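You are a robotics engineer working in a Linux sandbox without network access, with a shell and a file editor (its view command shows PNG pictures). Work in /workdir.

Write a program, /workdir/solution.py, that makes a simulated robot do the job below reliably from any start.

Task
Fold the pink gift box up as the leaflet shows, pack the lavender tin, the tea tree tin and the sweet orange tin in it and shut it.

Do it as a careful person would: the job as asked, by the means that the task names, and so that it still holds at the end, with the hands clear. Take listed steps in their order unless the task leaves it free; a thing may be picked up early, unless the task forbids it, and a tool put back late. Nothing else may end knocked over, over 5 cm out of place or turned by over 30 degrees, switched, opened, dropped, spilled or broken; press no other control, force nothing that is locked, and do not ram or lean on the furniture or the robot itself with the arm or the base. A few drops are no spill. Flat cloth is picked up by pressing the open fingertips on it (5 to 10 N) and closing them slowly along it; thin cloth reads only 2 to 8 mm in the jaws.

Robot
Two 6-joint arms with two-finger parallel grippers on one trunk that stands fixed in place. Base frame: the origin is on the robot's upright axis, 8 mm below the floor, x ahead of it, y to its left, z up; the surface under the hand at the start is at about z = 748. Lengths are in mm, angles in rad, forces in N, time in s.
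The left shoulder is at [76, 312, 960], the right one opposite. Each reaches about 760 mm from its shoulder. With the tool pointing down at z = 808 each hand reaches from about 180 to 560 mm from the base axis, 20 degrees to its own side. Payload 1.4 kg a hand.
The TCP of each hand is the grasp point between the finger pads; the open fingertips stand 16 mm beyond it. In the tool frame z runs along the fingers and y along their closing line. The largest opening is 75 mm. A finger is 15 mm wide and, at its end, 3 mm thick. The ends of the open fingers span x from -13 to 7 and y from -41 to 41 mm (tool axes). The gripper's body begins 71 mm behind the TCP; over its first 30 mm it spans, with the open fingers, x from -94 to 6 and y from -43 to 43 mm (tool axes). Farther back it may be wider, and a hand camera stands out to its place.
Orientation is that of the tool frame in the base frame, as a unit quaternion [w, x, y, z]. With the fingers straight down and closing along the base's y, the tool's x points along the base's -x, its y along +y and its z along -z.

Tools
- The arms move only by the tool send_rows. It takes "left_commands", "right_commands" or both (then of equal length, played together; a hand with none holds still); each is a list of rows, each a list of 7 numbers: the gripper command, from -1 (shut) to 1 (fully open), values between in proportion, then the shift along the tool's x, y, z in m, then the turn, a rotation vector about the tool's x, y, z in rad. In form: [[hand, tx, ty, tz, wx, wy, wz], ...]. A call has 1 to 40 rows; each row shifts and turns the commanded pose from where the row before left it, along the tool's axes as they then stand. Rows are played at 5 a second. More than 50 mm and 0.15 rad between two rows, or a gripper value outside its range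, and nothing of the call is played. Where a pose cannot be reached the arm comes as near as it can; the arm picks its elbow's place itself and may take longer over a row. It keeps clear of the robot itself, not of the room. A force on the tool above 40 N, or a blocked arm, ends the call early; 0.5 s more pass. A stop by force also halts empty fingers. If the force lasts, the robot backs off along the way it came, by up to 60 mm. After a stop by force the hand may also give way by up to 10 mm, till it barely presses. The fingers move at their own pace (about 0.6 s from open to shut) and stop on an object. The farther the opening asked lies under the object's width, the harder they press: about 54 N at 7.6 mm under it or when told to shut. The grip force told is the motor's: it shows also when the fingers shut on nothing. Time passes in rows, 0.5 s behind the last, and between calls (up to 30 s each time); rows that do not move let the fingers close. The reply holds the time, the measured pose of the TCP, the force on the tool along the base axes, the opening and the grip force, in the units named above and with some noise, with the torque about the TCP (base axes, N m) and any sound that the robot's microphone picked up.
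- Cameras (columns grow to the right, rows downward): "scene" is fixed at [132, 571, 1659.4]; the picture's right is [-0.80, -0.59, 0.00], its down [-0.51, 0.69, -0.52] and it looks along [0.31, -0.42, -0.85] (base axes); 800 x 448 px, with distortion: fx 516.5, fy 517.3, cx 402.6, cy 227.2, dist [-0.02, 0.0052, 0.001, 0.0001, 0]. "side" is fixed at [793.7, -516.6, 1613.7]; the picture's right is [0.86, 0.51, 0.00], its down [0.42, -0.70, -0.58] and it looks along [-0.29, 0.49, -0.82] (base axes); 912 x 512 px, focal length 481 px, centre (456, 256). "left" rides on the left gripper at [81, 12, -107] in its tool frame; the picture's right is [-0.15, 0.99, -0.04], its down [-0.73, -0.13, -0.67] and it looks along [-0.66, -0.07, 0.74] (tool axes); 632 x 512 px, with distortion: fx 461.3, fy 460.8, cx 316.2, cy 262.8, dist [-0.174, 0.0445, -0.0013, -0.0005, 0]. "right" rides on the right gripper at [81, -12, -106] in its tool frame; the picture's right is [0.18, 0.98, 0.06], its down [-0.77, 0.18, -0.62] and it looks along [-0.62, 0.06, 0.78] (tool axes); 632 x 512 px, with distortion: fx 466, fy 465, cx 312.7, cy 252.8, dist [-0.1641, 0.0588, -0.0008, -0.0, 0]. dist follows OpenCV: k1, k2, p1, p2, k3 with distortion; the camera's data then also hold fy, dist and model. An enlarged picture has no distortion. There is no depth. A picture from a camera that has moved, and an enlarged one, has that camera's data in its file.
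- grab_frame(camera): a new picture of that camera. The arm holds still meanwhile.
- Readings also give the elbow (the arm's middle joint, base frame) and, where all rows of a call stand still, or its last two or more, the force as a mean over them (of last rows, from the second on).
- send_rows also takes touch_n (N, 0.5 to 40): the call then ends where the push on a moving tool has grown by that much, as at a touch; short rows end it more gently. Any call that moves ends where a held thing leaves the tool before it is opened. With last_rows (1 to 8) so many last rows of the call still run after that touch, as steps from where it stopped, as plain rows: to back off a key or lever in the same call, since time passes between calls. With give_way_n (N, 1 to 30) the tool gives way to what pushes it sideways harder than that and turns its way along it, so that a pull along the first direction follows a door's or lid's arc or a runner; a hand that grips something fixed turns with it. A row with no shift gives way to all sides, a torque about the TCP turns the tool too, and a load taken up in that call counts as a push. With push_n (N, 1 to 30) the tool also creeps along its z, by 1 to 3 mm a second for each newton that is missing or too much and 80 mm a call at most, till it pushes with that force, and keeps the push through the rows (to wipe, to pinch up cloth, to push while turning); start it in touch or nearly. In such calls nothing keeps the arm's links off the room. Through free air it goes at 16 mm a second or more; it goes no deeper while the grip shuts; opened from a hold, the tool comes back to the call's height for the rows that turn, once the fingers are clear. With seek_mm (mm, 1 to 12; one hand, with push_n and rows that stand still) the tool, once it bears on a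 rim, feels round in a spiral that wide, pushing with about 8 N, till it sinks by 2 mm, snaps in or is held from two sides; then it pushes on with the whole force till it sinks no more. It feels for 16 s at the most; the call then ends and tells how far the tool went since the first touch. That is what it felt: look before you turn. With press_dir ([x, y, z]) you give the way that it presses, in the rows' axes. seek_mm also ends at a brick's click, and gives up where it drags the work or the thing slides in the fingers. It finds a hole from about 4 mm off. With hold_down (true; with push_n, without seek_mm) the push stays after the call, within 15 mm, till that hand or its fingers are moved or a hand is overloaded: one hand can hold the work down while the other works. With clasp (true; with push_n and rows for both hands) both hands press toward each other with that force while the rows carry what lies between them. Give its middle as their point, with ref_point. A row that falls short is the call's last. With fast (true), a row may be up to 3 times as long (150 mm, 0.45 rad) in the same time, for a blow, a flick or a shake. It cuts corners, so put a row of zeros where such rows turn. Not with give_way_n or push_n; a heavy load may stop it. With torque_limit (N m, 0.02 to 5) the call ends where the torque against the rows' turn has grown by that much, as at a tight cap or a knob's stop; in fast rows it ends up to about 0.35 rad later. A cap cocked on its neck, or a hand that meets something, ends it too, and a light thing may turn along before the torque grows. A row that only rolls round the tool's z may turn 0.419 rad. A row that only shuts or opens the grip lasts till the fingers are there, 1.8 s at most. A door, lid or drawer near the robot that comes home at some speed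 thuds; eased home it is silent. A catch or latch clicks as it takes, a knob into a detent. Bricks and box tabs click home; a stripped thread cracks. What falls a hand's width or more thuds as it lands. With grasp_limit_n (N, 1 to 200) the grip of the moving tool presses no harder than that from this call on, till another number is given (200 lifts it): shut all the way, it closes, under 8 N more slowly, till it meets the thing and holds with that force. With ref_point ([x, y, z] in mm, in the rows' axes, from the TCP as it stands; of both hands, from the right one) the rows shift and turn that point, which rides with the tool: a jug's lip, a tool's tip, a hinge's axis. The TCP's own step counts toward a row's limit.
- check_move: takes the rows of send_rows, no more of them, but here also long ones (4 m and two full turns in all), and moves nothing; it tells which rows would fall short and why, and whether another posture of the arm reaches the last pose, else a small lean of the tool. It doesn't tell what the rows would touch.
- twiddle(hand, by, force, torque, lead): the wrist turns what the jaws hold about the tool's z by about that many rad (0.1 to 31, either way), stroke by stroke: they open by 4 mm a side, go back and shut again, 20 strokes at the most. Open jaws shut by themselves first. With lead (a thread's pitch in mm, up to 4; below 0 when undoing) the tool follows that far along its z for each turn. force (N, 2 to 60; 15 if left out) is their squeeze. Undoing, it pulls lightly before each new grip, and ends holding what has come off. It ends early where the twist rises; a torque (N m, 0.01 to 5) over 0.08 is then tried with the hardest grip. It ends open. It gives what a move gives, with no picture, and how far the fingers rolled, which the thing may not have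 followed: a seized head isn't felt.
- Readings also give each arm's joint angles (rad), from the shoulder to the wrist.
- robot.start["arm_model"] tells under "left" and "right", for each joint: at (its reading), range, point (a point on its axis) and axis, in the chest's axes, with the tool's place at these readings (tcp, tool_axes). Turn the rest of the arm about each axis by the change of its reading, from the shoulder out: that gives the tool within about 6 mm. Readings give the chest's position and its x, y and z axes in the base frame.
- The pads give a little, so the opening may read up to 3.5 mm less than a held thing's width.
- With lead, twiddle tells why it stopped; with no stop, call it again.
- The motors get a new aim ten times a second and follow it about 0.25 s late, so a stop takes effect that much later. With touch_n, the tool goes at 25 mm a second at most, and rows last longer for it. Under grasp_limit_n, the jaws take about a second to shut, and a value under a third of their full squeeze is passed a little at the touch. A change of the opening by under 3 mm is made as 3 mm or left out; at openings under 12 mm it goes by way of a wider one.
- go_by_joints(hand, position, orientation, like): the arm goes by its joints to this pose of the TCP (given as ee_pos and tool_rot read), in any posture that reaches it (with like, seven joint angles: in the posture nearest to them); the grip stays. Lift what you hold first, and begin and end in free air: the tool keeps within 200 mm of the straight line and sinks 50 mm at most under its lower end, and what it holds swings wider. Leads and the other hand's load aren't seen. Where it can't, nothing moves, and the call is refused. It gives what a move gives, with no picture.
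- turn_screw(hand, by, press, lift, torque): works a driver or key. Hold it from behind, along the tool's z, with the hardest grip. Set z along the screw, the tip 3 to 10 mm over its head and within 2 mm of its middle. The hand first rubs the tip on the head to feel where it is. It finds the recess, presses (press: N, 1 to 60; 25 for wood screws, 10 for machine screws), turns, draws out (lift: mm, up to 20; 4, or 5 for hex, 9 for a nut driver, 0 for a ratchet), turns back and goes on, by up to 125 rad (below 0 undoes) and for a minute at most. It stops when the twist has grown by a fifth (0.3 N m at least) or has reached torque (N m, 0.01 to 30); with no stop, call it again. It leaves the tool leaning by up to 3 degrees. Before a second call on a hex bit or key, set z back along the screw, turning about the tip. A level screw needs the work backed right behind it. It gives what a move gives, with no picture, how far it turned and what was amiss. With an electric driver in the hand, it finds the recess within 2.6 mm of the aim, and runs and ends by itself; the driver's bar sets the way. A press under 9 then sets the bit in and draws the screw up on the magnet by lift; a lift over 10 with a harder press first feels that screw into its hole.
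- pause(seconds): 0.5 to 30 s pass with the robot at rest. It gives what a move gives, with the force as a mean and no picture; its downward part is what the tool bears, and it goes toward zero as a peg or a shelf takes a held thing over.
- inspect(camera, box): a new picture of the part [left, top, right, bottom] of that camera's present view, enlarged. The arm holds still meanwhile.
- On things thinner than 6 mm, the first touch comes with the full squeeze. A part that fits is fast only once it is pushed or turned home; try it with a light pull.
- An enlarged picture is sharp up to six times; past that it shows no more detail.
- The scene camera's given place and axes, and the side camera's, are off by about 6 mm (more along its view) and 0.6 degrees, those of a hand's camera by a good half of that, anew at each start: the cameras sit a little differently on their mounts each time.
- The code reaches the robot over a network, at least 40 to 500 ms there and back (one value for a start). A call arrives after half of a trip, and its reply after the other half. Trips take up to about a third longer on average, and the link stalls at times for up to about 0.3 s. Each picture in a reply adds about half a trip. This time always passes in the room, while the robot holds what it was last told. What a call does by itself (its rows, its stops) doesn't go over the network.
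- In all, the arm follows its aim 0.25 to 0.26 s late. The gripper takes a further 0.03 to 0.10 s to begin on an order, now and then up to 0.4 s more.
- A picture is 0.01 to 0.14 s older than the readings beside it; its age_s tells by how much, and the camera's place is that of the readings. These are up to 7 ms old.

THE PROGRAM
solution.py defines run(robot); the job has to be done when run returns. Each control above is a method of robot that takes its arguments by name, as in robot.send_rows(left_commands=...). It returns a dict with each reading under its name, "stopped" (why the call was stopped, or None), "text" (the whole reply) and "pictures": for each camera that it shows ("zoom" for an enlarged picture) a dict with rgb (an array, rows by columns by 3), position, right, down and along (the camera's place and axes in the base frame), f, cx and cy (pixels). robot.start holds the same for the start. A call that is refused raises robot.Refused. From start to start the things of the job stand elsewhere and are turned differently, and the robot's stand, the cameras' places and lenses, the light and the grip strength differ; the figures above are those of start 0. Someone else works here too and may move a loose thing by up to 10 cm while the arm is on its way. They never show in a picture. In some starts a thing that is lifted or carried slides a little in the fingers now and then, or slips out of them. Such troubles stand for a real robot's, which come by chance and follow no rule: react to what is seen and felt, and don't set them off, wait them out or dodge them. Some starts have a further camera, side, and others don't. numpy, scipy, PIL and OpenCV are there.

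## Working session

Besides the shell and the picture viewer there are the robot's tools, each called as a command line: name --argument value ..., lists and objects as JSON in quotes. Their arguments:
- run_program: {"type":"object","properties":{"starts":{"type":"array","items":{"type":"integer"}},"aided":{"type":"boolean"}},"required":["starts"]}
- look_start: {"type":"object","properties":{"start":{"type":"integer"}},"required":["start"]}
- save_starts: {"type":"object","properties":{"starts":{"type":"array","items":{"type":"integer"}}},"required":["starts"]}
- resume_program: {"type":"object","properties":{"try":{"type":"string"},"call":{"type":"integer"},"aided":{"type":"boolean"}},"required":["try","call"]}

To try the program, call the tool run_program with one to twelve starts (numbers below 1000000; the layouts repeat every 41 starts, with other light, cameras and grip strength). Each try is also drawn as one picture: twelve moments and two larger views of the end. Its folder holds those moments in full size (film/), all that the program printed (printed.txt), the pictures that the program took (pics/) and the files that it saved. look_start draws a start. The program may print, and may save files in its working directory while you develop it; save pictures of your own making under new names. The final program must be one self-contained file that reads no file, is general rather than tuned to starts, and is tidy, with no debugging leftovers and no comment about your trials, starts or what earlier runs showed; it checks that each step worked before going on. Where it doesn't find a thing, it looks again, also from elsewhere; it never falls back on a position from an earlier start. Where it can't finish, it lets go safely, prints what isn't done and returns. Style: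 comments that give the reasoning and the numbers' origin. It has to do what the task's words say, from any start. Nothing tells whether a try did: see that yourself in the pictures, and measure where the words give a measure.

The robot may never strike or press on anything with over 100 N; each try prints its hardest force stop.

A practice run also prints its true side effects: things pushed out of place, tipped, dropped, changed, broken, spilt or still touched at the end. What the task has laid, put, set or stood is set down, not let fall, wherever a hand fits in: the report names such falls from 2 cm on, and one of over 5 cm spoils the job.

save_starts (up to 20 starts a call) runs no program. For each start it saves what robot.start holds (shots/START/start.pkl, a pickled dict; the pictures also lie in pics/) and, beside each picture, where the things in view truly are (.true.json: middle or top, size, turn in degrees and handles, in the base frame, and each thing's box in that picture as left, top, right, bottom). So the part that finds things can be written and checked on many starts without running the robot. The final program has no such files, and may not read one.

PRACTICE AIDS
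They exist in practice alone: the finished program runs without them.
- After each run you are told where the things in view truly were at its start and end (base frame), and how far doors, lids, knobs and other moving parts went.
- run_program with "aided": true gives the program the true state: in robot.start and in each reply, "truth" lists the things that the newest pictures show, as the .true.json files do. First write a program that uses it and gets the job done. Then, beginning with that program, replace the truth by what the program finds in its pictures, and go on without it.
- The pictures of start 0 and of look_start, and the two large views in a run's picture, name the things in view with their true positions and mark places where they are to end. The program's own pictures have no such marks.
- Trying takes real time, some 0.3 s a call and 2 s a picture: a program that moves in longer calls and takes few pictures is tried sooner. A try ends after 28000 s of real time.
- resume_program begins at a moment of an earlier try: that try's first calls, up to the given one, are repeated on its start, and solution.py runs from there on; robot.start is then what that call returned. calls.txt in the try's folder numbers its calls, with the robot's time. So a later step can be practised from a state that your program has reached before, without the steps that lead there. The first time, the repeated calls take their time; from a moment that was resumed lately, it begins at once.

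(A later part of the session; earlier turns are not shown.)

```bash
cd /workdir && cat src/50_plan.py src/55_look.py
```

```text
# ---------------------------------------------------------------------------
# Choosing how to hold a hand
# ---------------------------------------------------------------------------

# Balls (x, y, z, radius) that cover the arm, fitted to where check_move reports a meeting.
TOOL_BALLS = np.array(
    [[-8, 0, -18, 14], [-12, 0, -45, 20], [-50, 0, -55, 18], [-44, 0, -110, 32], [-44, 0, -143, 28],
     [-44, 0, -169, 35], [86, 0, -112, 24], [45, 0, -114, 10]]
    + [[x, y, -80, 14] for x in (-6, -44, -84) for y in (-32, 32)]
    + [[x, y, -60, 16] for x in (-8, -80) for y in (-14, 14)], float)
FINGER_BALLS = np.r_[np.zeros((len(TOOL_BALLS) - 4, 3)), [-Y, Y, -Y, Y]] / 2    # shift per mm of opening
HAND_BALLS = np.r_[TOOL_BALLS, [[x, side * y, z, r] for x, y, z, r in ((0, 2, 10, 7), (-14, 6, -25, 14))
                                for side in (-1, 1)]]
HAND_SHIFTS = np.r_[FINGER_BALLS, FINGER_BALLS[-4:]]
WRIST_BALLS = np.array([[-70, 0, -3, 48], [-45, 0, -41, 28], [0, 0, -72, 51]], float)
FOREARM_BALLS = np.array([[0, 0, 0, 54], [-52, 0, 25, 56], [-55, 0, 85, 44], [-58, 0, 140, 38],
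                          [-60, 0, 195, 40]], float)
RADII = np.r_[np.r_[TOOL_BALLS, WRIST_BALLS, FOREARM_BALLS][:, 3], 50]       # the last: upper arm
SHELF_FRONT, SHELF_LOW, SHELF_HIGH = 162, 777, 858      # the robot's own base plate


def balls(chain, q, opening):
    """Middles of the balls at joint angles q."""
    p, R = chain.forward(q)
    links = chain.links(q)
    fore, wrist = (about(2, q[..., 0]) @ about(1, q[..., 1:last].sum(-1)) for last in (3, 4))
    return np.concatenate([p[..., None, :] + (TOOL_BALLS[:, :3] + opening * FINGER_BALLS) @ R.swapaxes(-1, -2),
                           links[..., 3:, :] + WRIST_BALLS[:, :3] @ wrist.swapaxes(-1, -2),
                           links[..., 1:2, :] + FOREARM_BALLS[:, :3] @ fore.swapaxes(-1, -2),
                           0.3 * links[..., :1, :] + 0.7 * links[..., 1:2, :]], axis=-2)


def arm_gap(first, second):
    """Least distance between two arms' balls."""
    square = ((first ** 2).sum(-1)[..., None] + (second ** 2).sum(-1)[..., None, :]
              - 2 * first @ second.swapaxes(-1, -2))
    return (np.sqrt(np.maximum(square, 0)) - RADII[:, None] - RADII).min((-1, -2))


def body_gap(chain, centres):
    """Least distance of an arm's balls from the base plate, and of its hand's from its own shoulder."""
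    height = np.maximum(np.maximum(centres[..., 2] - SHELF_HIGH, SHELF_LOW - centres[..., 2]), 0)
    shelf = np.hypot(np.maximum(centres[..., 0] - SHELF_FRONT, 0), height) - RADII
    shoulder = np.linalg.norm((centres - chain.base)[..., :2], axis=-1) - RADII - 85
    return np.minimum(shelf.min(-1), shoulder[..., :len(TOOL_BALLS)].min(-1))


def hand_gap(points, tips, axes, opening=0.0):
    """Least distance from the points to the hand, for each pose of its fingertip."""
    local = (points - tips[..., None, :]).astype(np.float32) @ axes.astype(np.float32)
    x, y, back = local[..., 0], np.abs(local[..., 1]), -local[..., 2]
    thickness = np.clip(0.415 * back - 3.5, 3.1 + 0.175 * back, 24)
    finger = np.max([-back, back - 90, x - 7, -0.83 * (x + 7 + 0.68 * back),
                     opening / 2 - y - 50 * (opening == 0), 0.95 * (y - opening / 2 - thickness)], axis=0)
    body = np.max([72 - back, back - 215, x - 7, -94 - x, y - 43], axis=0)
    camera = np.sqrt((x - 86) ** 2 + y ** 2 + (back - 128) ** 2) - 26
    return np.minimum(np.minimum(finger, body), camera).min(-1)


def standing(axes):
    """From the shut fingertips' lowest corner to their middle."""
    return (axes @ (np.clip(5 * axes[..., 2, :], -1, 1) * [7, 3.1, 0])[..., None])[..., 0]


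def leeway(arm, tips, axes, forces=np.zeros(3), opening=0.0, tray=True):
    """Room (mm) that poses leave to the robot's limits, the table and its clutter; and their balls.

    The robot checks the commanded pose, which a pressing arm lags well behind, so both count.
    """
    chain, belief, opening = arm.chain, arm.belief, np.asarray(opening, float)[..., None, None]
    q, room = arm.joints(tips, axes)
    command = arm.loaded(q, forces)
    room = np.minimum(room, np.minimum(command - chain.low + [0, 0, 0.1, 0, 0, 0], chain.high - command).min(-1))
    centres = balls(chain, np.stack([q, command], axis=-2), opening[..., None])
    above = (centres[..., 0, 3:, 2] - RADII[3:]).min(-1) - belief.table()
    rooms = [250 * room - 8, body_gap(chain, centres).min(-1) - 6, 1.5 * above - 6]
    if belief.clutter:
        hand = tips[..., None, :] + (HAND_BALLS[:, :3] + opening * HAND_SHIFTS) @ axes.swapaxes(-1, -2)
        rooms.append((belief.clutter.gap(hand, tray) - HAND_BALLS[:, 3]).min(-1))
    return np.min(rooms, axis=0), centres


def orientations(directions, rolls, spread):
    """Tool axes spread evenly over the ways of pointing down, to a lean whose cosine is 1 - spread."""
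    number = np.arange(directions)[:, None]
    tilt, heading = np.arccos(1 - spread * number / directions), number * np.pi * (3 - 5 ** 0.5)
    roll = np.arange(rolls) * 2 * np.pi / rolls
    return (about(2, heading) @ about(1, np.pi - tilt) @ about(2, roll + heading)).reshape(-1, 3, 3)


# A finger that is pressed down while it leans far onto its back digs into the card.
ORIENTATIONS = np.array([axes for axes in orientations(70, 12, 0.58) if abs(axes[2, 1]) < 0.6])
HOVER = 115.0           # fingertips travel this high over the table


def free_height(belief):
    return max(belief.table() + HOVER, belief.card()[:, 2].max() + 30)


def hover(arm, tip, axes):
    """A place in free air over the tip, drawn in towards the arm as far as its reach needs."""
    inward = unit((arm.chain.base - tip) * [1, 1, 0])
    top = max(free_height(arm.belief), tip[2] + 20)
    shifts = np.array([0, 15, -15, 30, -30, 45, 60, 80])
    places = np.r_[tip[:2], top] + shifts[:, None] * inward
    return places[np.argmax(np.minimum(leeway(arm, places, axes)[0], 25) - 0.1 * np.abs(shifts))]


def swing_gap(rig, arm, first, last):
    """Least room on a swing from one set of joint angles to another."""
    q = np.linspace(first, last, 14)
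    p, axes = rig.belief.tool_pose(arm.hand, q)
    tips, centres, other = p + axes @ TIP, balls(arm.chain, q, arm.grip), rig.other(arm)
    others = balls(other.chain, np.array([other.goal, other.command]), other.grip)
    return min(arm_gap(centres[:, None], others).min(), body_gap(arm.chain, centres).min(),
               hand_gap(rig.belief.card(), tips, axes, arm.grip).min(),
               tips[:, 2].min() - rig.belief.table() - 70)


def swing_to(rig, arm, goal):
    """Take a hand from free air to these joint angles, by a detour where the way is tight."""
    middle = (arm.goal + goal) / 2
    routes = [[goal], [middle - [0, 0.25, 0, 0, 0, 0], goal], [(middle + arm.rest()) / 2, goal],
              [arm.rest(), goal]]
    gaps = [min(swing_gap(rig, arm, a, b) for a, b in zip([arm.goal] + route, route)) for route in routes]
    for stop in routes[np.argmax(np.minimum(gaps, 25) - np.arange(len(routes)))]:
        rig.travel(arm, arm.swing(stop))


def rise(rig, arm):
    """Lift a hand straight off the work and on into free air."""
    tip, axes = arm.pose(arm.goal)
    top = hover(arm, tip, axes)
    if top[2] > tip[2] + 21:
        halfway = tip + (top - tip) * [0.25, 0.25, 0.5]
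        rig.travel(arm, arm.line([(halfway, axes), (top, axes)]))


def come_over(rig, arm, tip, axes, opening=0.0):
    rise(rig, arm)
    arm.grip = opening
    swing_to(rig, arm, arm.joints(hover(arm, tip, axes), axes)[0])


def sink(rig, arm, tip, axes):
    """Lower a hand that hovers over the tip, slowing down at the end."""
    top = arm.pose(arm.goal)[0]
    way = [tip + (top - tip) * [0.25, 0.25, 0.5], tip + 5 * Z, tip]
    rig.travel(arm, arm.line([(place, axes) for place in way]))


def park(rig, arm):
    rise(rig, arm)
    if np.abs(arm.goal - arm.rest()).max() > 0.1:
        swing_to(rig, arm, arm.rest())


def shut(rig, arm, force):
    """Close the fingers, which is slow under a limit, until they press."""
    for _ in range(6):
        rig.move(arm, [arm.goal], None, 0.0, grasp_limit_n=force)
        if arm.squeeze > 0.4 * force or arm.opening < 1:
            return


def land(rig, arm, tip, axes):
    """Set the fingers down in this pose, where they must find something to stand on."""
    goals = arm.line([(tip, axes)], 3.5)
    rig.move(arm, np.r_[goals, goals[-1:]], np.r_[np.zeros((len(goals), 3)), [-2.5 * Z]])
    softness = arm.chain.tip_jacobian(arm.goal)[:, 2] @ arm.give(arm.goal, Z)    # mm per N in free air
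    for force in (5, 7.5):
        height = arm.pose()[0][2]
        rig.move(arm, [arm.goal], -force * Z)
        if height - arm.pose()[0][2] < 0.25 * 2.5 * softness and abs(height - tip[2]) < 9:
            arm.goal = arm.q + arm.slack()
            rig.belief.touched(arm.hand, arm.goal, tip[2] - rig.belief.table())
            return
    raise Failed(f"the {arm.hand} hand did not come down on the card")


class Holds:
    """The best few hundred ways for an arm to press on one of these spots, clear of the card."""

    def __init__(self, arm, spots, prices, card):
        tips = spots[:, None] + standing(ORIENTATIONS)
        reach = arm.joints(tips, ORIENTATIONS)[1]
        spot, turn = np.nonzero(reach >= min(0.08, reach.max()))
        tips, axes = tips[spot, turn], ORIENTATIONS[turn]
        room, centres = leeway(arm, tips, axes, -HOLD * Z)
        card = card[card[:, 2] > arm.belief.table() + 25][::2]
        if len(card):
            room = np.minimum(room, 2 * hand_gap(card, tips, axes) - 10)
        price = prices[spot] + 12 * (1 + axes[:, 2, 2])     # an upright hand presses more truly
        order = np.argsort(price - worth(room))
        good = max(np.sum(room > 5), 50)
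        keep = order[:good:1 + good // 400]
        self.spot, self.axes, self.room, self.price, self.centres = (
            part[keep] for part in (spot, axes, room, price, centres.astype(np.float32)))

    def best(self, others):
        """Score, spot number and axes of the hold that best keeps off the other arm's balls."""
        room = self.room
        for other in others.astype(np.float32):
            room = np.minimum(room, arm_gap(self.centres, other).min(-1) - 12)
        score = worth(room) - self.price
        return score.max(), self.spot[score.argmax()], self.axes[score.argmax()]


def worth(room):
    """Room counts fully up to 15 mm and hardly beyond 40; a lack of it counts tenfold."""
    return np.interp(room, [-1000, 0, 15, 40], [-10000, 0, 15, 22])


def hold(rig, arm, spot, axes, force):
    """Press the box onto the table with the shut fingers."""
    come_over(rig, arm, rig.belief.on_panel("floor", spot), axes)
    glance(rig, arm)
    tip = rig.belief.on_panel("floor", spot) + standing(axes)
    sink(rig, arm, tip + 12 * Z, axes)
    land(rig, arm, tip, axes)
    rig.move(arm, [arm.goal] * 3, np.outer([0.5, 0.75, 1], -force * Z))
    rig.belief.nudged(2.0)


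def let_go(rig, arm):
    """Take the push off a hand, so that it does not spring, and lift it."""
    rig.move(arm, [arm.goal] * 3, np.outer([0.6, 0.25, 0], arm.force))
    rise(rig, arm)


# ---------------------------------------------------------------------------
# Looking
# ---------------------------------------------------------------------------

def find_box(view):
    """Search a whole picture for the box, folded as it is believed to be, and note its place."""
    belief, cell, half = view.belief, 7, 46
    pink, valid = view.from_above(view.pink, cell)
    if valid.sum() < 500:
        return False
    valid = valid.astype(np.float32)
    pink = np.clip(pink, *np.percentile(pink[valid > 0], [20, 97])).astype(np.float32) * valid
    ray, poses, best = belief.box_pose()[0] - view.pose()[0], panel_poses(belief.angles()), (0, None)
    for yaw in rad(np.arange(0, 360, 4)):
        shape = np.zeros((2 * half + 1,) * 2, np.float32)
        for name, (R, t) in poses.items():
            corners = (PANELS[name].outline @ R[:, :2].T + t) @ about(2, yaw).T
            corners = (corners - np.outer(corners[:, 2], ray / ray[2]))[:, 1::-1] / cell + half
            cv2.fillPoly(shape, [np.round(corners).astype(np.int32)], 1)
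        # The correlation of the box's outline with pinkness, over the cells in view around it.
        around = cv2.dilate(shape, np.ones((9, 9)))
        inner, whole, inner_sum, whole_sum, squares = (
            cv2.filter2D(image, -1, kernel, borderType=cv2.BORDER_CONSTANT) for image, kernel in
            ((valid, shape), (valid + 1e-4, around), (pink, shape), (pink, around), (pink ** 2, around)))
        spread = (inner - inner ** 2 / whole + 30) * (squares - whole_sum ** 2 / whole + 3)
        score = (inner_sum - inner * whole_sum / whole) / np.sqrt(np.maximum(spread, 1))
        if score.max() > best[0]:
            best = score.max(), np.r_[CORNER + cell * np.array(np.unravel_index(score.argmax(), score.shape)), yaw]
    if best[0] < 0.6:
        return False
    before, index = belief.snapshot(), np.r_[view.index, belief.at["box"]]
    belief.reset(belief.at["box"][[0, 1, 3]], best[1], [200, 200, 1])

    def in_camera(x):
        """The search gives the place only relative to this camera, whose own is uncertain."""
        (position, axes), (origin, turn) = view.pose(x), belief.box_pose(x)
        ray = axes @ aim
        miss = origin - position - ray * (origin - position)[2] / ray[2]
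        return np.r_[miss[:2], axes @ heading @ turn[:, 1]]

    position, axes = view.pose()
    aim, heading = (belief.box_pose()[0] - position) @ axes, belief.box_pose()[1][:, 0] @ axes
    belief.update(index, belief.jacobian(in_camera, belief.x, index), np.zeros(3), [5, 5, 0.04])
    if not recognise([view]):
        belief.restore(before)
        return False
    return True


def glance(rig, arm):
    """Look at the box from where the hand is, just before that goes down to it."""
    belief, view = rig.belief, rig.view(arm.hand)
    before = belief.snapshot()
    fit_box(view)
    found = edges_found(view, belief.x)
    if len(found) > 40 and found.mean() < 0.45:
        belief.restore(before)
        raise Failed("the box is not as it was")


def close_up(rig, target):
    """The fixed camera's enlarged picture of 200 mm around the target."""
    view = View(rig.belief, "scene", rig.robot.start["pictures"]["scene"])
    size = np.array(view.rgb.shape[1::-1])
    half = size * min(0.5, 200 * view.focal[1] / np.linalg.norm(target - view.position) / size[1])
    middle = np.clip(view.pixels(target), half, size - half)
    return rig.view("scene", [int(v) for v in np.r_[middle - half, middle + half]])


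def look_at(rig, arm, target, distance, shun=()):
    """Take a picture of the target from above, or aslant in a posture unlike the shunned ones."""
    position, lens = arm.mount
    axes = orientations(110, 16, 0.75)
    rays = axes @ lens @ unit([0, -0.18, 1])        # the fingers hide the picture's lower half
    tips = target - distance * rays + axes @ (TIP - position)
    (q, _), (room, centres), other = arm.joints(tips, axes), leeway(arm, tips, axes), rig.other(arm)
    room = np.min([room, arm_gap(centres[:, 0], balls(other.chain, other.goal, other.grip)) - 20,
                   tips[:, 2] - free_height(rig.belief)], axis=0)
    price = np.arccos(np.clip(-rays[:, 2], -1, 1)) + 0.1 * np.linalg.norm(q - arm.goal, axis=1)
    if len(shun):
        price = 5 * np.maximum(price, 0.9) - np.linalg.norm((q[:, None] - shun) * [1, 1, 1, 1, 1, 0.5], axis=2).min(1)
    rise(rig, arm)
    swing_to(rig, arm, q[np.argmax(worth(room) - 25 * price)])
    return rig.view(arm.hand)


def sweep(rig):
    """Pictures of the table within reach, one after the other; the first four cover most of it."""
    for x, y in ((400, 80), (420, 320), (420, -200), (420, -420), (560, 160), (540, 400), (300, 200),
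                 (560, -80), (300, -20), (340, 480), (540, -380), (320, -560)):
        arm = rig.left if y > -50 else rig.right
        park(rig, rig.other(arm))
        yield look_at(rig, arm, np.array([x, y, rig.belief.table()]), 400)


def search_box(rig):
    """Find the box with the fixed camera, or else by looking over the table with the hands."""
    for arm in rig.arms.values():
        park(rig, arm)
    if not (find_box(rig.view("scene")) or any(map(find_box, sweep(rig)))):
        raise Failed("the box is nowhere to be seen")


def observe(rig):
    """Look the box over until its place and all its creases are known."""
    belief, postures = rig.belief, []
    for attempt in range(5):
        card = belief.card()
        target = (card.min(0) + card.max(0)) / 2
        arm = min(rig.arms.values(), key=lambda arm: np.linalg.norm(arm.chain.base - target))
        park(rig, rig.other(arm))
        views = [look_at(rig, arm, target, 350, shun=postures), close_up(rig, target)]
        postures.append(arm.goal)
        if not recognise(views):
            belief.doubt(belief.folded(), 15)
            if not any(map(find_box, views)):
                search_box(rig)
        elif attempt > 0 or max(belief.spreads().values()) < LOOSE:
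            for name, spread in belief.spreads().items():
                if spread > LOOSE:          # hidden from all sides
                    belief.expect(name, belief.angles()[name], 3)
            return
    raise Failed("the box does not look as it should")


def survey(rig):
    """Learn both arms' errors from pictures of the flat blank, whose shape is known, and map the table."""
    belief, views = rig.belief, []
    for arm in rig.arms.values():
        fit_fingers(View(belief, arm.hand, rig.robot.start["pictures"][arm.hand], arm), arm.opening)
        rig.anchor(arm)
        arm.grip = 0.0
    search_box(rig)
    views.append(rig.view("scene"))
    for arm in (rig.right, rig.left):
        park(rig, rig.other(arm))
        postures = []
        for distance in (400, 330, 300, 280, 280):
            views.append(look_at(rig, arm, belief.on_panel("floor", 30 * Y), distance, shun=postures))
            postures.append(arm.goal)
            if not recognise(views[-1:]):
                find_box(views[-1])
    for number, view in enumerate(sweep(rig)):
        views.append(view)
        belief.tins.update(find_tins(view))
        if number >= 3 and len(belief.tins) == len(TIN_RINGS):
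            break
    if not belief.tins:
        raise Failed("the tins are nowhere to be seen")
    belief.clutter = Clutter(views, belief.tins.values())
```

```bash
cd /workdir && cat src/20_box.py src/65_push.py; cat dev/devtools.py; cat dev/e34.py; cat dev/mk.sh dev/sum.sh dev/det.sh
```

```text
# ---------------------------------------------------------------------------
# The box. Its frame lies in the middle of the floor panel, half way through the card:
# x along the long side, y towards the lid, z up. Sizes are measured from enlarged pictures
# of the flat blank. Panels that come in pairs end in "+" or "-", the sign of their x.
# ---------------------------------------------------------------------------

SKIN = 1.4              # half the card's thickness
CREASE_MOMENT = 1.5     # N mm that each mm of a crease resists with, from pushing on the card
SIDE_X, WALL_Y, EAR_Y = 96.5, 61.6, 58.2
TOP_Y, INNER_Y, LID_Y, FLAP_Y, WING_X = 109.6, 116.4, 109.5, 222.2, 92.2


def mirrored(half):
    return half + [(-x, y) for x, y in half[::-1]]


class Panel:
    """A flat piece of the blank that turns about a crease in its parent."""

    def __init__(self, parent, crease, outward, outline):
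        self.parent = parent
        self.outward = np.r_[outward, 0.0]              # from the crease to the free edge
        self.pivot = self.outward * crease
        self.axis = np.cross(self.outward, Z)           # a positive angle folds it up
        outline = np.array(outline, float)
        if cv2.contourArea(outline.astype(np.float32), True) < 0:
            outline = outline[::-1]
        self.outline = outline                          # counter-clockwise
        rim = [a + share * (b - a) for a, b in zip(outline, np.roll(outline, -1, axis=0))
               for share in np.arange(0, 1, 7 / np.linalg.norm(b - a))]
        low, high = outline.min(0), outline.max(0)
        face = [(x, y) for x in np.arange(low[0], high[0], 16) for y in np.arange(low[1], high[1], 16)
                if cv2.pointPolygonTest(outline.astype(np.float32), (x, y), True) > 5]
        self.points = np.c_[rim + face, np.zeros(len(rim + face))]      # for keeping hands clear
        self.moment = CREASE_MOMENT * np.ptp(outline @ self.axis[:2])


def blank_panels():
    panels = {
        "floor": Panel(None, 0, (1, 0), mirrored([(SIDE_X, -WALL_Y), (SIDE_X, WALL_Y)])),
        "front": Panel("floor", WALL_Y, (0, -1), mirrored([(98, -WALL_Y), (98, -TOP_Y)])),
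        "top": Panel("front", TOP_Y, (0, -1), mirrored([(94, -TOP_Y), (94, -INNER_Y)])),
        "inner": Panel("top", INNER_Y, (0, -1), mirrored(
            [(93.7, -INNER_Y), (91.2, -163), (72, -163), (69, -166), (39, -166), (36, -163)])),
        "back": Panel("floor", WALL_Y, (0, 1), mirrored([(96.9, WALL_Y), (96.9, LID_Y)])),
        "lid": Panel("back", LID_Y, (0, 1), mirrored([(WING_X, LID_Y), (WING_X, FLAP_Y)])),
        "flap": Panel("lid", FLAP_Y, (0, 1), mirrored([(87.6, FLAP_Y), (76, 262.7)])),
    }
    pairs = {
        "side": ("floor", SIDE_X, (1, 0),
                 [(SIDE_X, -EAR_Y), (145, -EAR_Y), (145, EAR_Y), (SIDE_X, EAR_Y)]),
        "front ear": ("side", EAR_Y, (0, -1), [(100.2, -EAR_Y), (143.2, -EAR_Y), (143.2, -98.3),
                                               (133.2, -118.6), (100.2, -118.6)]),
        "back ear": ("side", EAR_Y, (0, 1), [(100.2, EAR_Y), (143.2, EAR_Y), (143.2, 93.4),
                                             (132.5, 114), (100.2, 114)]),
        "wing": ("lid", WING_X, (1, 0), [(WING_X, 216.8), (132.4, 201), (132.4, 160), (125.1, 145),
                                         (117.4, 132.7), (109.1, 123), (99.1, 117), (WING_X, 116)]),
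    }
    for name, (parent, crease, outward, outline) in pairs.items():
        for mark, sign in (("+", 1), ("-", -1)):
            panels[name + mark] = Panel(parent + mark if parent in pairs else parent, crease,
                                        np.multiply(outward, (sign, 1)),
                                        np.multiply(outline, (sign, 1)))
    return panels


PANELS = blank_panels()
NAMES = list(PANELS)
CREASES = NAMES[1:]


def panel_poses(angles):
    """Rotation and shift that take each panel from the flat blank to the folded box."""
    poses = {"floor": (np.eye(3), np.zeros(3))}
    for name in CREASES:
        panel = PANELS[name]
        R, t = poses[panel.parent]
        turn = rot(panel.axis * angles.get(name, 0.0))
        poses[name] = R @ turn, t + R @ (panel.pivot - turn @ panel.pivot)
    return poses


def blank_map():
    """Which panel each square mm of the blank belongs to; the floor's middle is at [300, 300]."""
    numbers = np.full((600, 600), -1, np.int32)
    for number, panel in enumerate(PANELS.values()):
        cv2.fillPoly(numbers, [np.round(panel.outline[:, ::-1] + 300).astype(np.int32)], number)
    return numbers


def panel_at(points, numbers=blank_map()):
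    cells = np.clip(points[..., :2] + 300.5, 0, 599).astype(int)
    return numbers[cells[..., 0], cells[..., 1]]


def blank_edges():
    """Points 4 mm apart along the cut edges and creases: place, outward normal, panel, and if cut."""
    edges = []
    for number, panel in enumerate(PANELS.values()):
        corners = panel.outline @ np.eye(2, 3)
        for a, b in zip(corners, np.roll(corners, -1, axis=0)):
            length, normal = np.linalg.norm(b - a), np.cross(unit(b - a), Z)
            beyond = panel_at((a + b) / 2 + 1.1 * normal)
            if length > 8 and (beyond < 0 or beyond > number):
                edges += [(a + s * unit(b - a), normal, number, beyond < 0)
                          for s in np.linspace(2.5, length - 2.5, int(length / 4))]
    return map(np.array, zip(*edges))


EDGE_POINTS, EDGE_NORMALS, EDGE_OWNERS, EDGE_CUT = blank_edges()


def carried(name):
    """The panel and all that hang on it."""
    return [name] + [child for other in CREASES if PANELS[other].parent == name
                     for child in carried(other)]


# ---------------------------------------------------------------------------
# Folds that take both hands: one holds the box down, the other pushes
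# ---------------------------------------------------------------------------

HOLD = 20.0             # N


class Way:
    """A hand's path: fingertips, tool axes and forces, with a price for what speaks against it."""

    def __init__(self, arm, poses, forces, price=0.0, opening=0.0):
        self.arm, self.price, self.opening = arm, price, opening
        self.tips, self.axes = map(np.array, zip(*poses))
        self.forces = np.broadcast_to(forces, self.tips.shape)

    def __getitem__(self, part):
        return Way(self.arm, zip(self.tips[part], self.axes[part]), self.forces[part], self.price,
                   self.opening[part] if np.ndim(self.opening) else self.opening)

    def room(self):
        return leeway(self.arm, self.tips, self.axes, self.forces, np.max(self.opening))


def plan_pair(rig, ways, spots, prices, card):
    """Choose one of the ways and a hold for the other hand: score, the way's number, spot, axes."""
    rooms = [way.room() for way in ways]
    scores = np.array([worth(room.min()) - way.price for way, (room, _) in zip(ways, rooms)])
    best = -np.inf, None, None, None
    for arm in {way.arm for way in ways}:
        places = rig.belief.on_panel("floor", spots)
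        across = 0.03 * places[:, 1] * np.sign(arm.chain.base[1])       # arms had better not cross
        holds = Holds(rig.other(arm), places, prices + across - across.min(), card)
        for number in [n for n in np.argsort(-scores) if ways[n].arm is arm][:10]:
            way, centres = ways[number], rooms[number][1]
            if scores[number] + worth(np.inf) < best[0]:
                break
            ends = np.c_[way.tips[[0, -1], :2], [rig.belief.table() + HOVER] * 2]
            score, spot, axes = holds.best(np.r_[centres[np.linspace(0, len(centres) - 1, 6).astype(int)],
                                                 leeway(arm, ends, way.axes[[0, -1]])[1]])
            if scores[number] + score > best[0]:
                best = scores[number] + score, number, spots[spot], axes
    return best[0] - 12, *best[1:]      # so that it compares with one hand's score


def shove(rig, arm, goals, forces, grips=None, counter=0.5, **options):
    """Move a pushing hand, while the holding one counters that share of its level force."""
    holder = rig.other(arm)
    forces = np.broadcast_to(forces, (len(goals), 3))
    back = holder.force * Z - forces * [counter, counter, 0]
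    rig.play({arm: arm.steps(goals, forces, grips), holder: holder.steps([holder.goal] * len(goals), back)},
             **options)


def follow(rig, way, **options):
    shove(rig, way.arm, way.arm.joints(way.tips, way.axes)[0], way.forces,
          way.opening if np.ndim(way.opening) else None, **options)


def ear_way(belief, name, arm, roll, pitch, angles):
    """The way of a hand that pinches an ear from above and turns it about its crease.

    The folded side is softer than the ear's fresh crease, so a mere push would only tip it.
    It is held a little outward, which lifts the ear's lower edge clear of the floor.
    """
    panel, side = PANELS[name], PANELS[PANELS[name].parent]
    spot = side.pivot + 31 * side.outward + panel.pivot + 46 * panel.outward
    axes = about(2, pitch) @ frame(-side.outward, roll * panel.outward)
    poses = [belief.panel_pose(name, {panel.parent: rad(87), name: angle}) for angle in angles]
    return Way(arm, [(R @ spot + t, R @ axes) for R, t in poses], np.zeros(3), 10 * abs(pitch))


def fold_ear(rig, name):
    belief = rig.belief
    now = belief.angles()[name]
    angles = np.linspace(now, rad(158), 19)
    choices, ways = [], []
    for choice in itertools.product(rig.arms.values(), (1, -1), rad([-24, -12, 0, 12, 24])):
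        free = ear_way(belief, name, *choice, angles).room()[0] > 5
        first = np.argmax(free)         # wide jaws catch an ear that is up to 25 degrees behind
        last = first + np.argmin(np.r_[free[first:], False]) - 1
        if angles[first] < now + rad(25) and last > first + 4:
            choices.append((*choice, angles[first:last + 1]))
            ways.append(ear_way(belief, name, *choices[-1]))
            ways[-1].price += np.interp(angles[-1] - angles[last], [0, 0.3, 3], [0, 12, 24]) + 10 * (angles[first] - now)
    card = np.concatenate([belief.card()] + [belief.card([name], {name: angle}) for angle in angles[::6]])
    spots = grid((-70, -35, 0, 35, 70), (-145, -85, 0, 85, 150))
    score, number, spot, axes = plan_pair(rig, ways, spots, 0.02 * np.abs(spots[:, 0]), card)
    yield score
    arm, roll, pitch, angles = choices[number]
    park(rig, arm)
    hold(rig, rig.other(arm), spot, axes, 12)
    come_over(rig, arm, ways[number].tips[0], ways[number].axes[0], 32 + 80 * (angles[0] - now))
    glance(rig, arm)
    back = np.linspace(angles[-1], max(sprung(angles[-1]), angles[0]), 7)
    way = ear_way(belief, name, arm, roll, pitch, np.r_[angles, [angles[-1]] * 12, back])
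    sink(rig, arm, way.tips[0], way.axes[0])
    belief.doubt([name], 30)
    belief.doubt([PANELS[name].parent], 3)
    shut(rig, arm, 15)
    follow(rig, way)
    rig.move(arm, [arm.goal], None, 22.0)
    belief.expect(name, back[-1], 35)
    park(rig, arm)
    let_go(rig, rig.other(arm))


# ---- dev only ----
import pickle, time, traceback, sys
from PIL import Image
np.set_printoptions(precision=1,suppress=True,linewidth=220)
_out=open('log.txt','w'); _det=open('detail.txt','w')
def D(*a): print(*a,file=_det,flush=True)
def P(*a): print(*a,file=_out,flush=True); D(*a)
TRUTH={}; VIEWS=[]; MOVES=[]; QUIET={'swing_to','rise','park'}
SHORT={'right side':'side+','left side':'side-','right front ear':'front ear+','left front ear':'front ear-','right back ear':'back ear+','left back ear':'back ear-','front wall':'front','wall top':'top','inner wall':'inner','back wall':'back','lid':'lid','lid flap':'flap','right lid wing':'wing+','left lid wing':'wing-'}
class Spy:
    def __init__(s,robot):
        s._r=robot; s.start=robot.start; s.Refused=robot.Refused; s.n=0; s.t=0; s.fresh=set(); s.note(robot.start)
    def note(s,r):
        if 'truth' in r: s.fresh=set()
        for t in r.get('truth',[]):
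            k=SHORT.get(t['name'][14:],t['name']); TRUTH[k]=t; s.fresh.add(k)
        s.t=r.get('time_s',s.t); s.last=r
    def __getattr__(s,k):
        def f(**kw):
            s.n+=1
            try: r=getattr(s._r,k)(**kw)
            except s.Refused as e: P('   REFUSED',s.n,k,str(e)[:200]); raise
            s.note(r)
            if k in('send_rows','go_by_joints','pause'):
                ex=[l for l in r['text'].split('\n') if not l.startswith(('left_','right_','chest','time','right joints','left joints','stops so far'))]
                if ex: P('   !!',s.n,' | '.join(ex)[:160])
            return r
        return f
def true_box(fresh=None):
    b=TRUTH['pink gift box']; c=np.array(b['centre'],float); yaw=rad(b['yaw'])
    ks=[k for k in CREASES if k in TRUTH and (fresh is None or k in fresh) and k in('side+','side-','front','back','lid','flap','inner','top')]
    if len(ks)>2 and not b.get('tilt'):
        ps=panel_poses(tangles()); A=np.array([np.zeros(3)]+[ps[k][0]@PANELS[k].pivot+ps[k][1] for k in ks])@[1,1j,0]; B=np.array([c]+[TRUTH[k]['pivot'] for k in ks])@[1,1j,0]
        y=np.angle(np.sum((B-B.mean())*np.conj(A-A.mean()))); yaw+=np.clip(wrap(y-yaw),-.009,.009); m=B.mean()-A.mean()*np.exp(1j*yaw); c[:2]+=np.clip([m.real-c[0],m.imag-c[1]],-.5,.5)
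    return np.r_[c,yaw]
def tangles(): return {k:rad(TRUTH[k]['now']) for k in CREASES if k in TRUTH}
def short(k): return k.replace('front ear','fe').replace('back ear','be').replace('side','s').replace('wing','w')
_last={}
def tstate(rig,full=False):
    if 'pink gift box' not in TRUTH: return ''
    b=TRUTH['pink gift box']
    now={'box':f"{[int(v) for v in b['centre']]},{b['yaw']%360:.0f},t{b.get('tilt')}",**{short(k):f"{TRUTH[k]['now']+0:.0f}".replace('-0','0') for k in CREASES if k in TRUTH}}
    out=' '.join(f'{k}={v}' for k,v in now.items() if (v!='0' if full else _last.get(k,'0')!=v)); _last.update(now); return out
def inbox(rig,p):
    o,R=rig.belief.box_pose(); return (p-o)@R
def S(rig,name): D(f'{rig.robot.n} {rig.robot.t:.0f}s ==',name,tstate(rig,True))
def fmt(v): return ','.join(f'{a:.0f}' if abs(a)>9.9 else f'{a:.1f}' for a in v)
_play=Rig.play; PEAK={}
def play(rig,moves,*args,**kw):
    f=sys._getframe(1)
    while f.f_code.co_name in('move','shove','travel'): f=f.f_back
    try: _play(rig,moves,*args,**kw)
    finally:
        MOVES.extend((rig.robot.n,f.f_code.co_name,a.hand,a.goal,a.q,a.heading,a.force,a.command) for a in moves)
        a=list(moves)[0]; ts=tstate(rig); B=rig.belief.box_pose()[1]
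        for k,v in tangles().items(): PEAK[k]=max(PEAK.get(k,-9),v)
        if ts or f.f_code.co_name not in QUIET: D(rig.robot.n,f.f_code.co_name.replace('experiment',''),a.hand[0],fmt(inbox(rig,a.pose()[0])),'err',fmt((a.pose()[0]-a.pose(a.goal)[0])@B),'F',fmt(a.force@B),f'|{np.linalg.norm(a.felt):.0f}|',*(['open',a.opening,a.squeeze] if 1<a.opening<74 else []),ts)
Rig.play=play
_view=Rig.view; KEEP=True
def view(rig,camera,box=None):
    v=_view(rig,camera,box); d=dict(vars(v)); d.pop('belief'); d.pop('smooth'); d.pop('pink')
    if KEEP: VIEWS.append(dict(view=d,n=rig.robot.n,who=sys._getframe(1).f_code.co_name,x=rig.belief.x.copy(),P=rig.belief.P.copy(),truth=dict(TRUTH),fresh=set(rig.robot.fresh),q={h:a.q for h,a in rig.arms.items()},opening={h:a.opening for h,a in rig.arms.items()},tbox=true_box(rig.robot.fresh) if 'pink gift box' in TRUTH else None))
    return v
Rig.view=view
_seen={}
def compare(rig,full=False):
    b=rig.belief; pl=b.place(); A={k:np.degrees(v) for k,v in b.angles().items()}
    out=f'at {pl[0]:.0f},{pl[1]:.0f},{np.degrees(pl[2])%360:.0f}'; T=None
    if 'pink gift box' in TRUTH:
        tb=true_box(rig.robot.fresh); e=b.x[b.at['box']]-tb; e[3]=np.degrees(wrap(e[3])); out+=' e('+','.join(f'{v:.0f}' for v in e).replace('-0','0')+')'; T={k:np.degrees(v) for k,v in tangles().items()}
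    for k in CREASES:
        t=T.get(k,0) if T else A[k]; old=_seen.get(k,(0,0))
        if full and abs(t)>1 or abs(old[0]-A[k])>2.5 or abs(old[1]-t)>2.5:
            out+=f' {short(k)}={A[k]:.0f}'+(f'/{t:.0f}' if abs(t-A[k])>1.5 else '')+(f'^{np.degrees(PEAK[k]):.0f}' if k in PEAK and np.degrees(PEAK[k])>max(t,old[1])+8 else ''); _seen[k]=A[k],t
    PEAK.clear(); return out
_observe=observe
def observe(rig):
    n=rig.robot.n
    try: _observe(rig)
    finally: P(f'  {rig.robot.n} {rig.robot.t:.0f}s obs[{rig.robot.n-n}]',compare(rig))
_perform=perform
def perform(plan):
    loc=plan.gi_frame.f_locals; rig=loc['rig']; name=plan.__name__; args=[(fmt(np.r_[v[:2],np.degrees(v[2])]) if k=='goal' else f'{np.degrees(v):.0f}' if k=='angle' else short(str(v))) for k,v in loc.items() if k!='rig']
    def spy():
        sc=next(plan); loc=plan.gi_frame.f_locals; P(rig.robot.n,name.upper(),*args,f'score {sc:.0f}'); yield sc
        next(plan,None)
    _perform(spy())
_glance=glance
def glance(rig,arm):
    p=inbox(rig,arm.pose()[0]); _glance(rig,arm); D(rig.robot.n,'glance',arm.hand[0],fmt(inbox(rig,arm.pose()[0])-p))
def checkpoint(rig,name):
    r=rig.robot; rig.take(r.pause(seconds=.5)); b=rig.belief
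    state=dict(belief={k:v for k,v in vars(b).items() if k not in('chains','clutter')},clutter=b.clutter and {k:v for k,v in vars(b.clutter).items() if k!='belief'},arms={h:{k:v for k,v in vars(a).items() if k not in('belief','chain')} for h,a in rig.arms.items()},start=START,truth=TRUTH,n=r.n,rig={k:v for k,v in vars(rig).items() if k not in('robot','belief','arms','left','right')})
    pickle.dump(state,open(f'cp_{name}.pkl','wb')); D('CHECKPOINT',name,r.n); open('cps.txt','a').write(f'{name} {r.n}\n')
def restore(rig,st):
    vars(rig.belief).update(st['belief']); vars(rig).update(st['rig'])
    if not hasattr(rig,'clicked'): rig.clicked=False
    if st.get('clutter'):
        c=rig.belief.clutter=Clutter.__new__(Clutter); vars(c).update(st['clutter']); c.belief=rig.belief
    for h,a in rig.arms.items(): vars(a).update(st['arms'][h])
_attempt=attempt; CPS=True
def attempt(rig,step,*details):
    if CPS: checkpoint(rig,f'{rig.robot.n+1}')
    _attempt(rig,step,*details)
def snap(rig,name,cam='side',at=(0,0,20),w=170):
    v=View(rig.belief,cam,PICS[cam]); o,R=rig.belief.box_pose(); c=o+R@np.array(at,float); u=v.pixels(c); w=w*v.focal[0]/np.linalg.norm(c-v.position)
    r=rig.robot.inspect(camera=cam,box=[int(u[0]-w),int(u[1]-w*.56),int(u[0]+w),int(u[1]+w*.56)])
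    Image.fromarray(r['pictures']['zoom']['rgb']).save(f's{rig.robot.n:04d}_{name}.png')
def tinerr(rig):
    return ' '.join(f"{k[:3]} {fmt(v)}"+(f" e({fmt(v-np.array(TRUTH[k].get('top',TRUTH[k].get('centre'))))})" if k in TRUTH else '') for k,v in rig.belief.tins.items())
RESUME=None; FIRST=0; LAST=99
def experiment(rig):
    for name,stage in STAGES[FIRST:LAST]:
        t=time.time(); stage(rig); P(f'## {rig.robot.n} {rig.robot.t:.0f}s {stage.__name__} done ({time.time()-t:.0f}s real)',*([compare(rig),tinerr(rig)] if stage in(survey,pack_tins) else []))
    for arm in rig.arms.values(): park(rig,arm)
def run(robot):
    global PICS,START
    spy=Spy(robot)
    if RESUME:
        st=pickle.load(open(RESUME,'rb')); spy.start=st['start']; TRUTH.update({**st['truth'],**TRUTH}); spy.n=st['n']
    START=spy.start; PICS=START['pictures']; rig=Rig(spy)
    if RESUME: restore(rig,st); compare(rig)
    try: experiment(rig)
    except Exception as e:
        P('EXC',repr(e)[:300],[f'{f.name}:{f.lineno}' for f in traceback.extract_tb(e.__traceback__)][2:]); D(traceback.format_exc())
    P('END',rig.robot.n,compare(rig,True)); pickle.dump((START,VIEWS),open('views.pkl','wb')); pickle.dump(MOVES,open('moves.pkl','wb'))
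SPLIT=0
_follow=follow
def follow(rig,way,**kw):
    if not SPLIT: return _follow(rig,way,**kw)
    for i in range(0,len(way.tips),SPLIT): _follow(rig,way[i:i+SPLIT],**kw)
RESUME='/workdir/runs/RUN/cp_CALL.pkl'; FIRST=4
_e=experiment
def experiment(rig):
    if rig.belief.angles()['top']<rad(85): attempt(rig,press_front)
    _e(rig)
#!/bin/bash
# dev/mk.sh EXPERIMENT [RUN CALL]: builds solution.py = src + devtools + experiment
cd /workdir; (cat src/*.py dev/devtools.py; sed "s/RUN/$2/; s/CALL/$3/" dev/$1.py) > solution.py; python3 -m py_compile solution.py
#!/bin/bash
# dev/sum.sh RUNDIR [from-call] [to-call]: compact log
awk -v a=${2:-0} -v b=${3:-99999} '/^[0-9]/{on=($1>=a && $1<=b)} on' /workdir/runs/$1/log.txt | grep -v "^##\|^END" | sed 's/ obs\[/[/; s/\] at /] /; s/ score / #/; s/ (the readings are.*//; s/; the commanded pose.*//; s/stopped in row/row/; s/.attempt., .perform., .perform., .spy.,//' | awk '/^[0-9]/{printf "\n%s", $0; next} {sub(/^ *[0-9]+ [0-9]+s/,""); sub(/ e\([^)]*\)/,""); gsub(/  +/," "); printf " %s", substr($0,1,150)}'; echo
#!/bin/bash
# dev/det.sh RUNDIR from to [exclude-regex]
awk -v a=$2 -v b=$3 '$1+0>0{on=($1+0>=a && $1+0<=b)} on' /workdir/runs/$1/detail.txt | grep -Ev "${4:-CHECK}" | sed 's/F 0.0,0.0,0.0 //; s/F 0.0,0.0,/Fz /' | cut -c1-170
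```

```bash
cd /workdir && dev/det.sh 090_start4 1291 1345 "CHECK|File|\^\^|Traceback|    " | head -60; dev/det.sh 072_start3 790 900 "CHECK|File|\^\^|Traceback|    " | head -70
```

```text
1291 CLOSE_LID score 24
1296 glance l 0.3,0.3,-0.1
1298 sink l 3.3,-55,68 err 2.2,-1.2,-0.8 |3| 
1300 land l 0.2,-55,55 err -0.9,-1.3,-1.2 Fz -2.5 |3| 
1302 land l -0.6,-55,55 err -1.7,-1.1,-1.5 Fz -5.0 |6| 
1304 hold l -1.3,-55,56 err -0.7,0.2,1.0 Fz -11 |11| 
1307 glance r -3.0,-0.0,-0.0
1309 sink r -1.4,218,63 err -1.4,0.9,-0.3 |2| 
1311 follow r -1.1,52,55 err -1.0,5.2,-6.8 F 0.0,-1.4,-3.6 |4| front=90 back=90 lid=51 be+=90 be-=90
1313 close_lid l -2.4,-55,56 err -1.2,0.0,0.4 |1| front=89
1315 close_lid l 0.9,-90,68 err 2.0,-0.1,0.5 |3| 
1317 follow_both r -0.9,51,55 err -0.8,5.0,-6.1 Fz -3.6 |2| lid=54
1319 follow_both r -1.2,52,56 err -0.9,5.4,-5.2 Fz -3.5 |2| lid=56
1321 close_lid r -1.2,50,58 err -0.9,3.7,-2.8 Fz -3.5 |2| open 51.0 1.0 box=[398, -42, 746],178,t0 lid=55
1323 close_lid l 1.4,-55,110 err 0.3,-1.0,-0.5 |2| 
1325 follow_both l 3.2,-68,56 err 4.0,-1.4,-4.3 |4| box=[402, -18, 746],179,t0 back=84 lid=68 flap=101 be+=89 be-=89
1327 follow_both r -4.5,33,70 err -4.1,-7.9,25 Fz -5.7 |18| open 50.6 0.1 lid=67
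1329 follow_both r -3.1,31,80 err -2.6,-4.1,45 Fz -6.8 |23| open 50.1 0.0 lid=68
1330 follow_both r -3.1,31,80 err -2.6,-4.1,45 Fz -6.8 |23| open 50.1 0.0 
TROUBLE right hand would fall short: row 5 (row 5: the arm would meet the other arm; short by 3.0 mm and 0.017 rad; no clear posture reaches the last pose from here; it d
1332 withdraw r -4.6,30,81 err -1.5,-0.6,0.9 |8| open 50.6 0.1 lid=67
1334 withdraw r -3.8,39,86 err -0.7,7.9,6.1 |7| back=85 lid=66 flap=103
   REFUSED 1335 go_by_joints it found no way there; nothing moved
EXC Refused('it found no way there; nothing moved') ['experiment:2518', 'shut_box:2384', 'achieve:2320', 'attempt:2508', 'attempt:2307', 'withdraw:2294', 'anchor:1009', '
<run_path>.Failed: right hand would fall short: row 5 (row 5: the arm would meet the other arm; short by 3.0 mm and 0.017 rad; no clear posture reaches the last pose from

During handling of the above exception, another exception occurred:

<run_path>.Failed: the right hand cannot reach along its way

During handling of the above exception, another exception occurred:

Refused: it found no way there; nothing moved

END 1335 at 402,-48,177 e(1,-29,-4,-3) front=89 top=90/85 inner=90/94 back=40/85 lid=2/66 flap=69/103 s+=90 s-=90 fe+=90 fe-=90 be+=90 be-=89 w+=90 w-=91awk: fatal: cannot open file `/workdir/runs/072_start3/detail.txt' for reading: No such file or directory
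```

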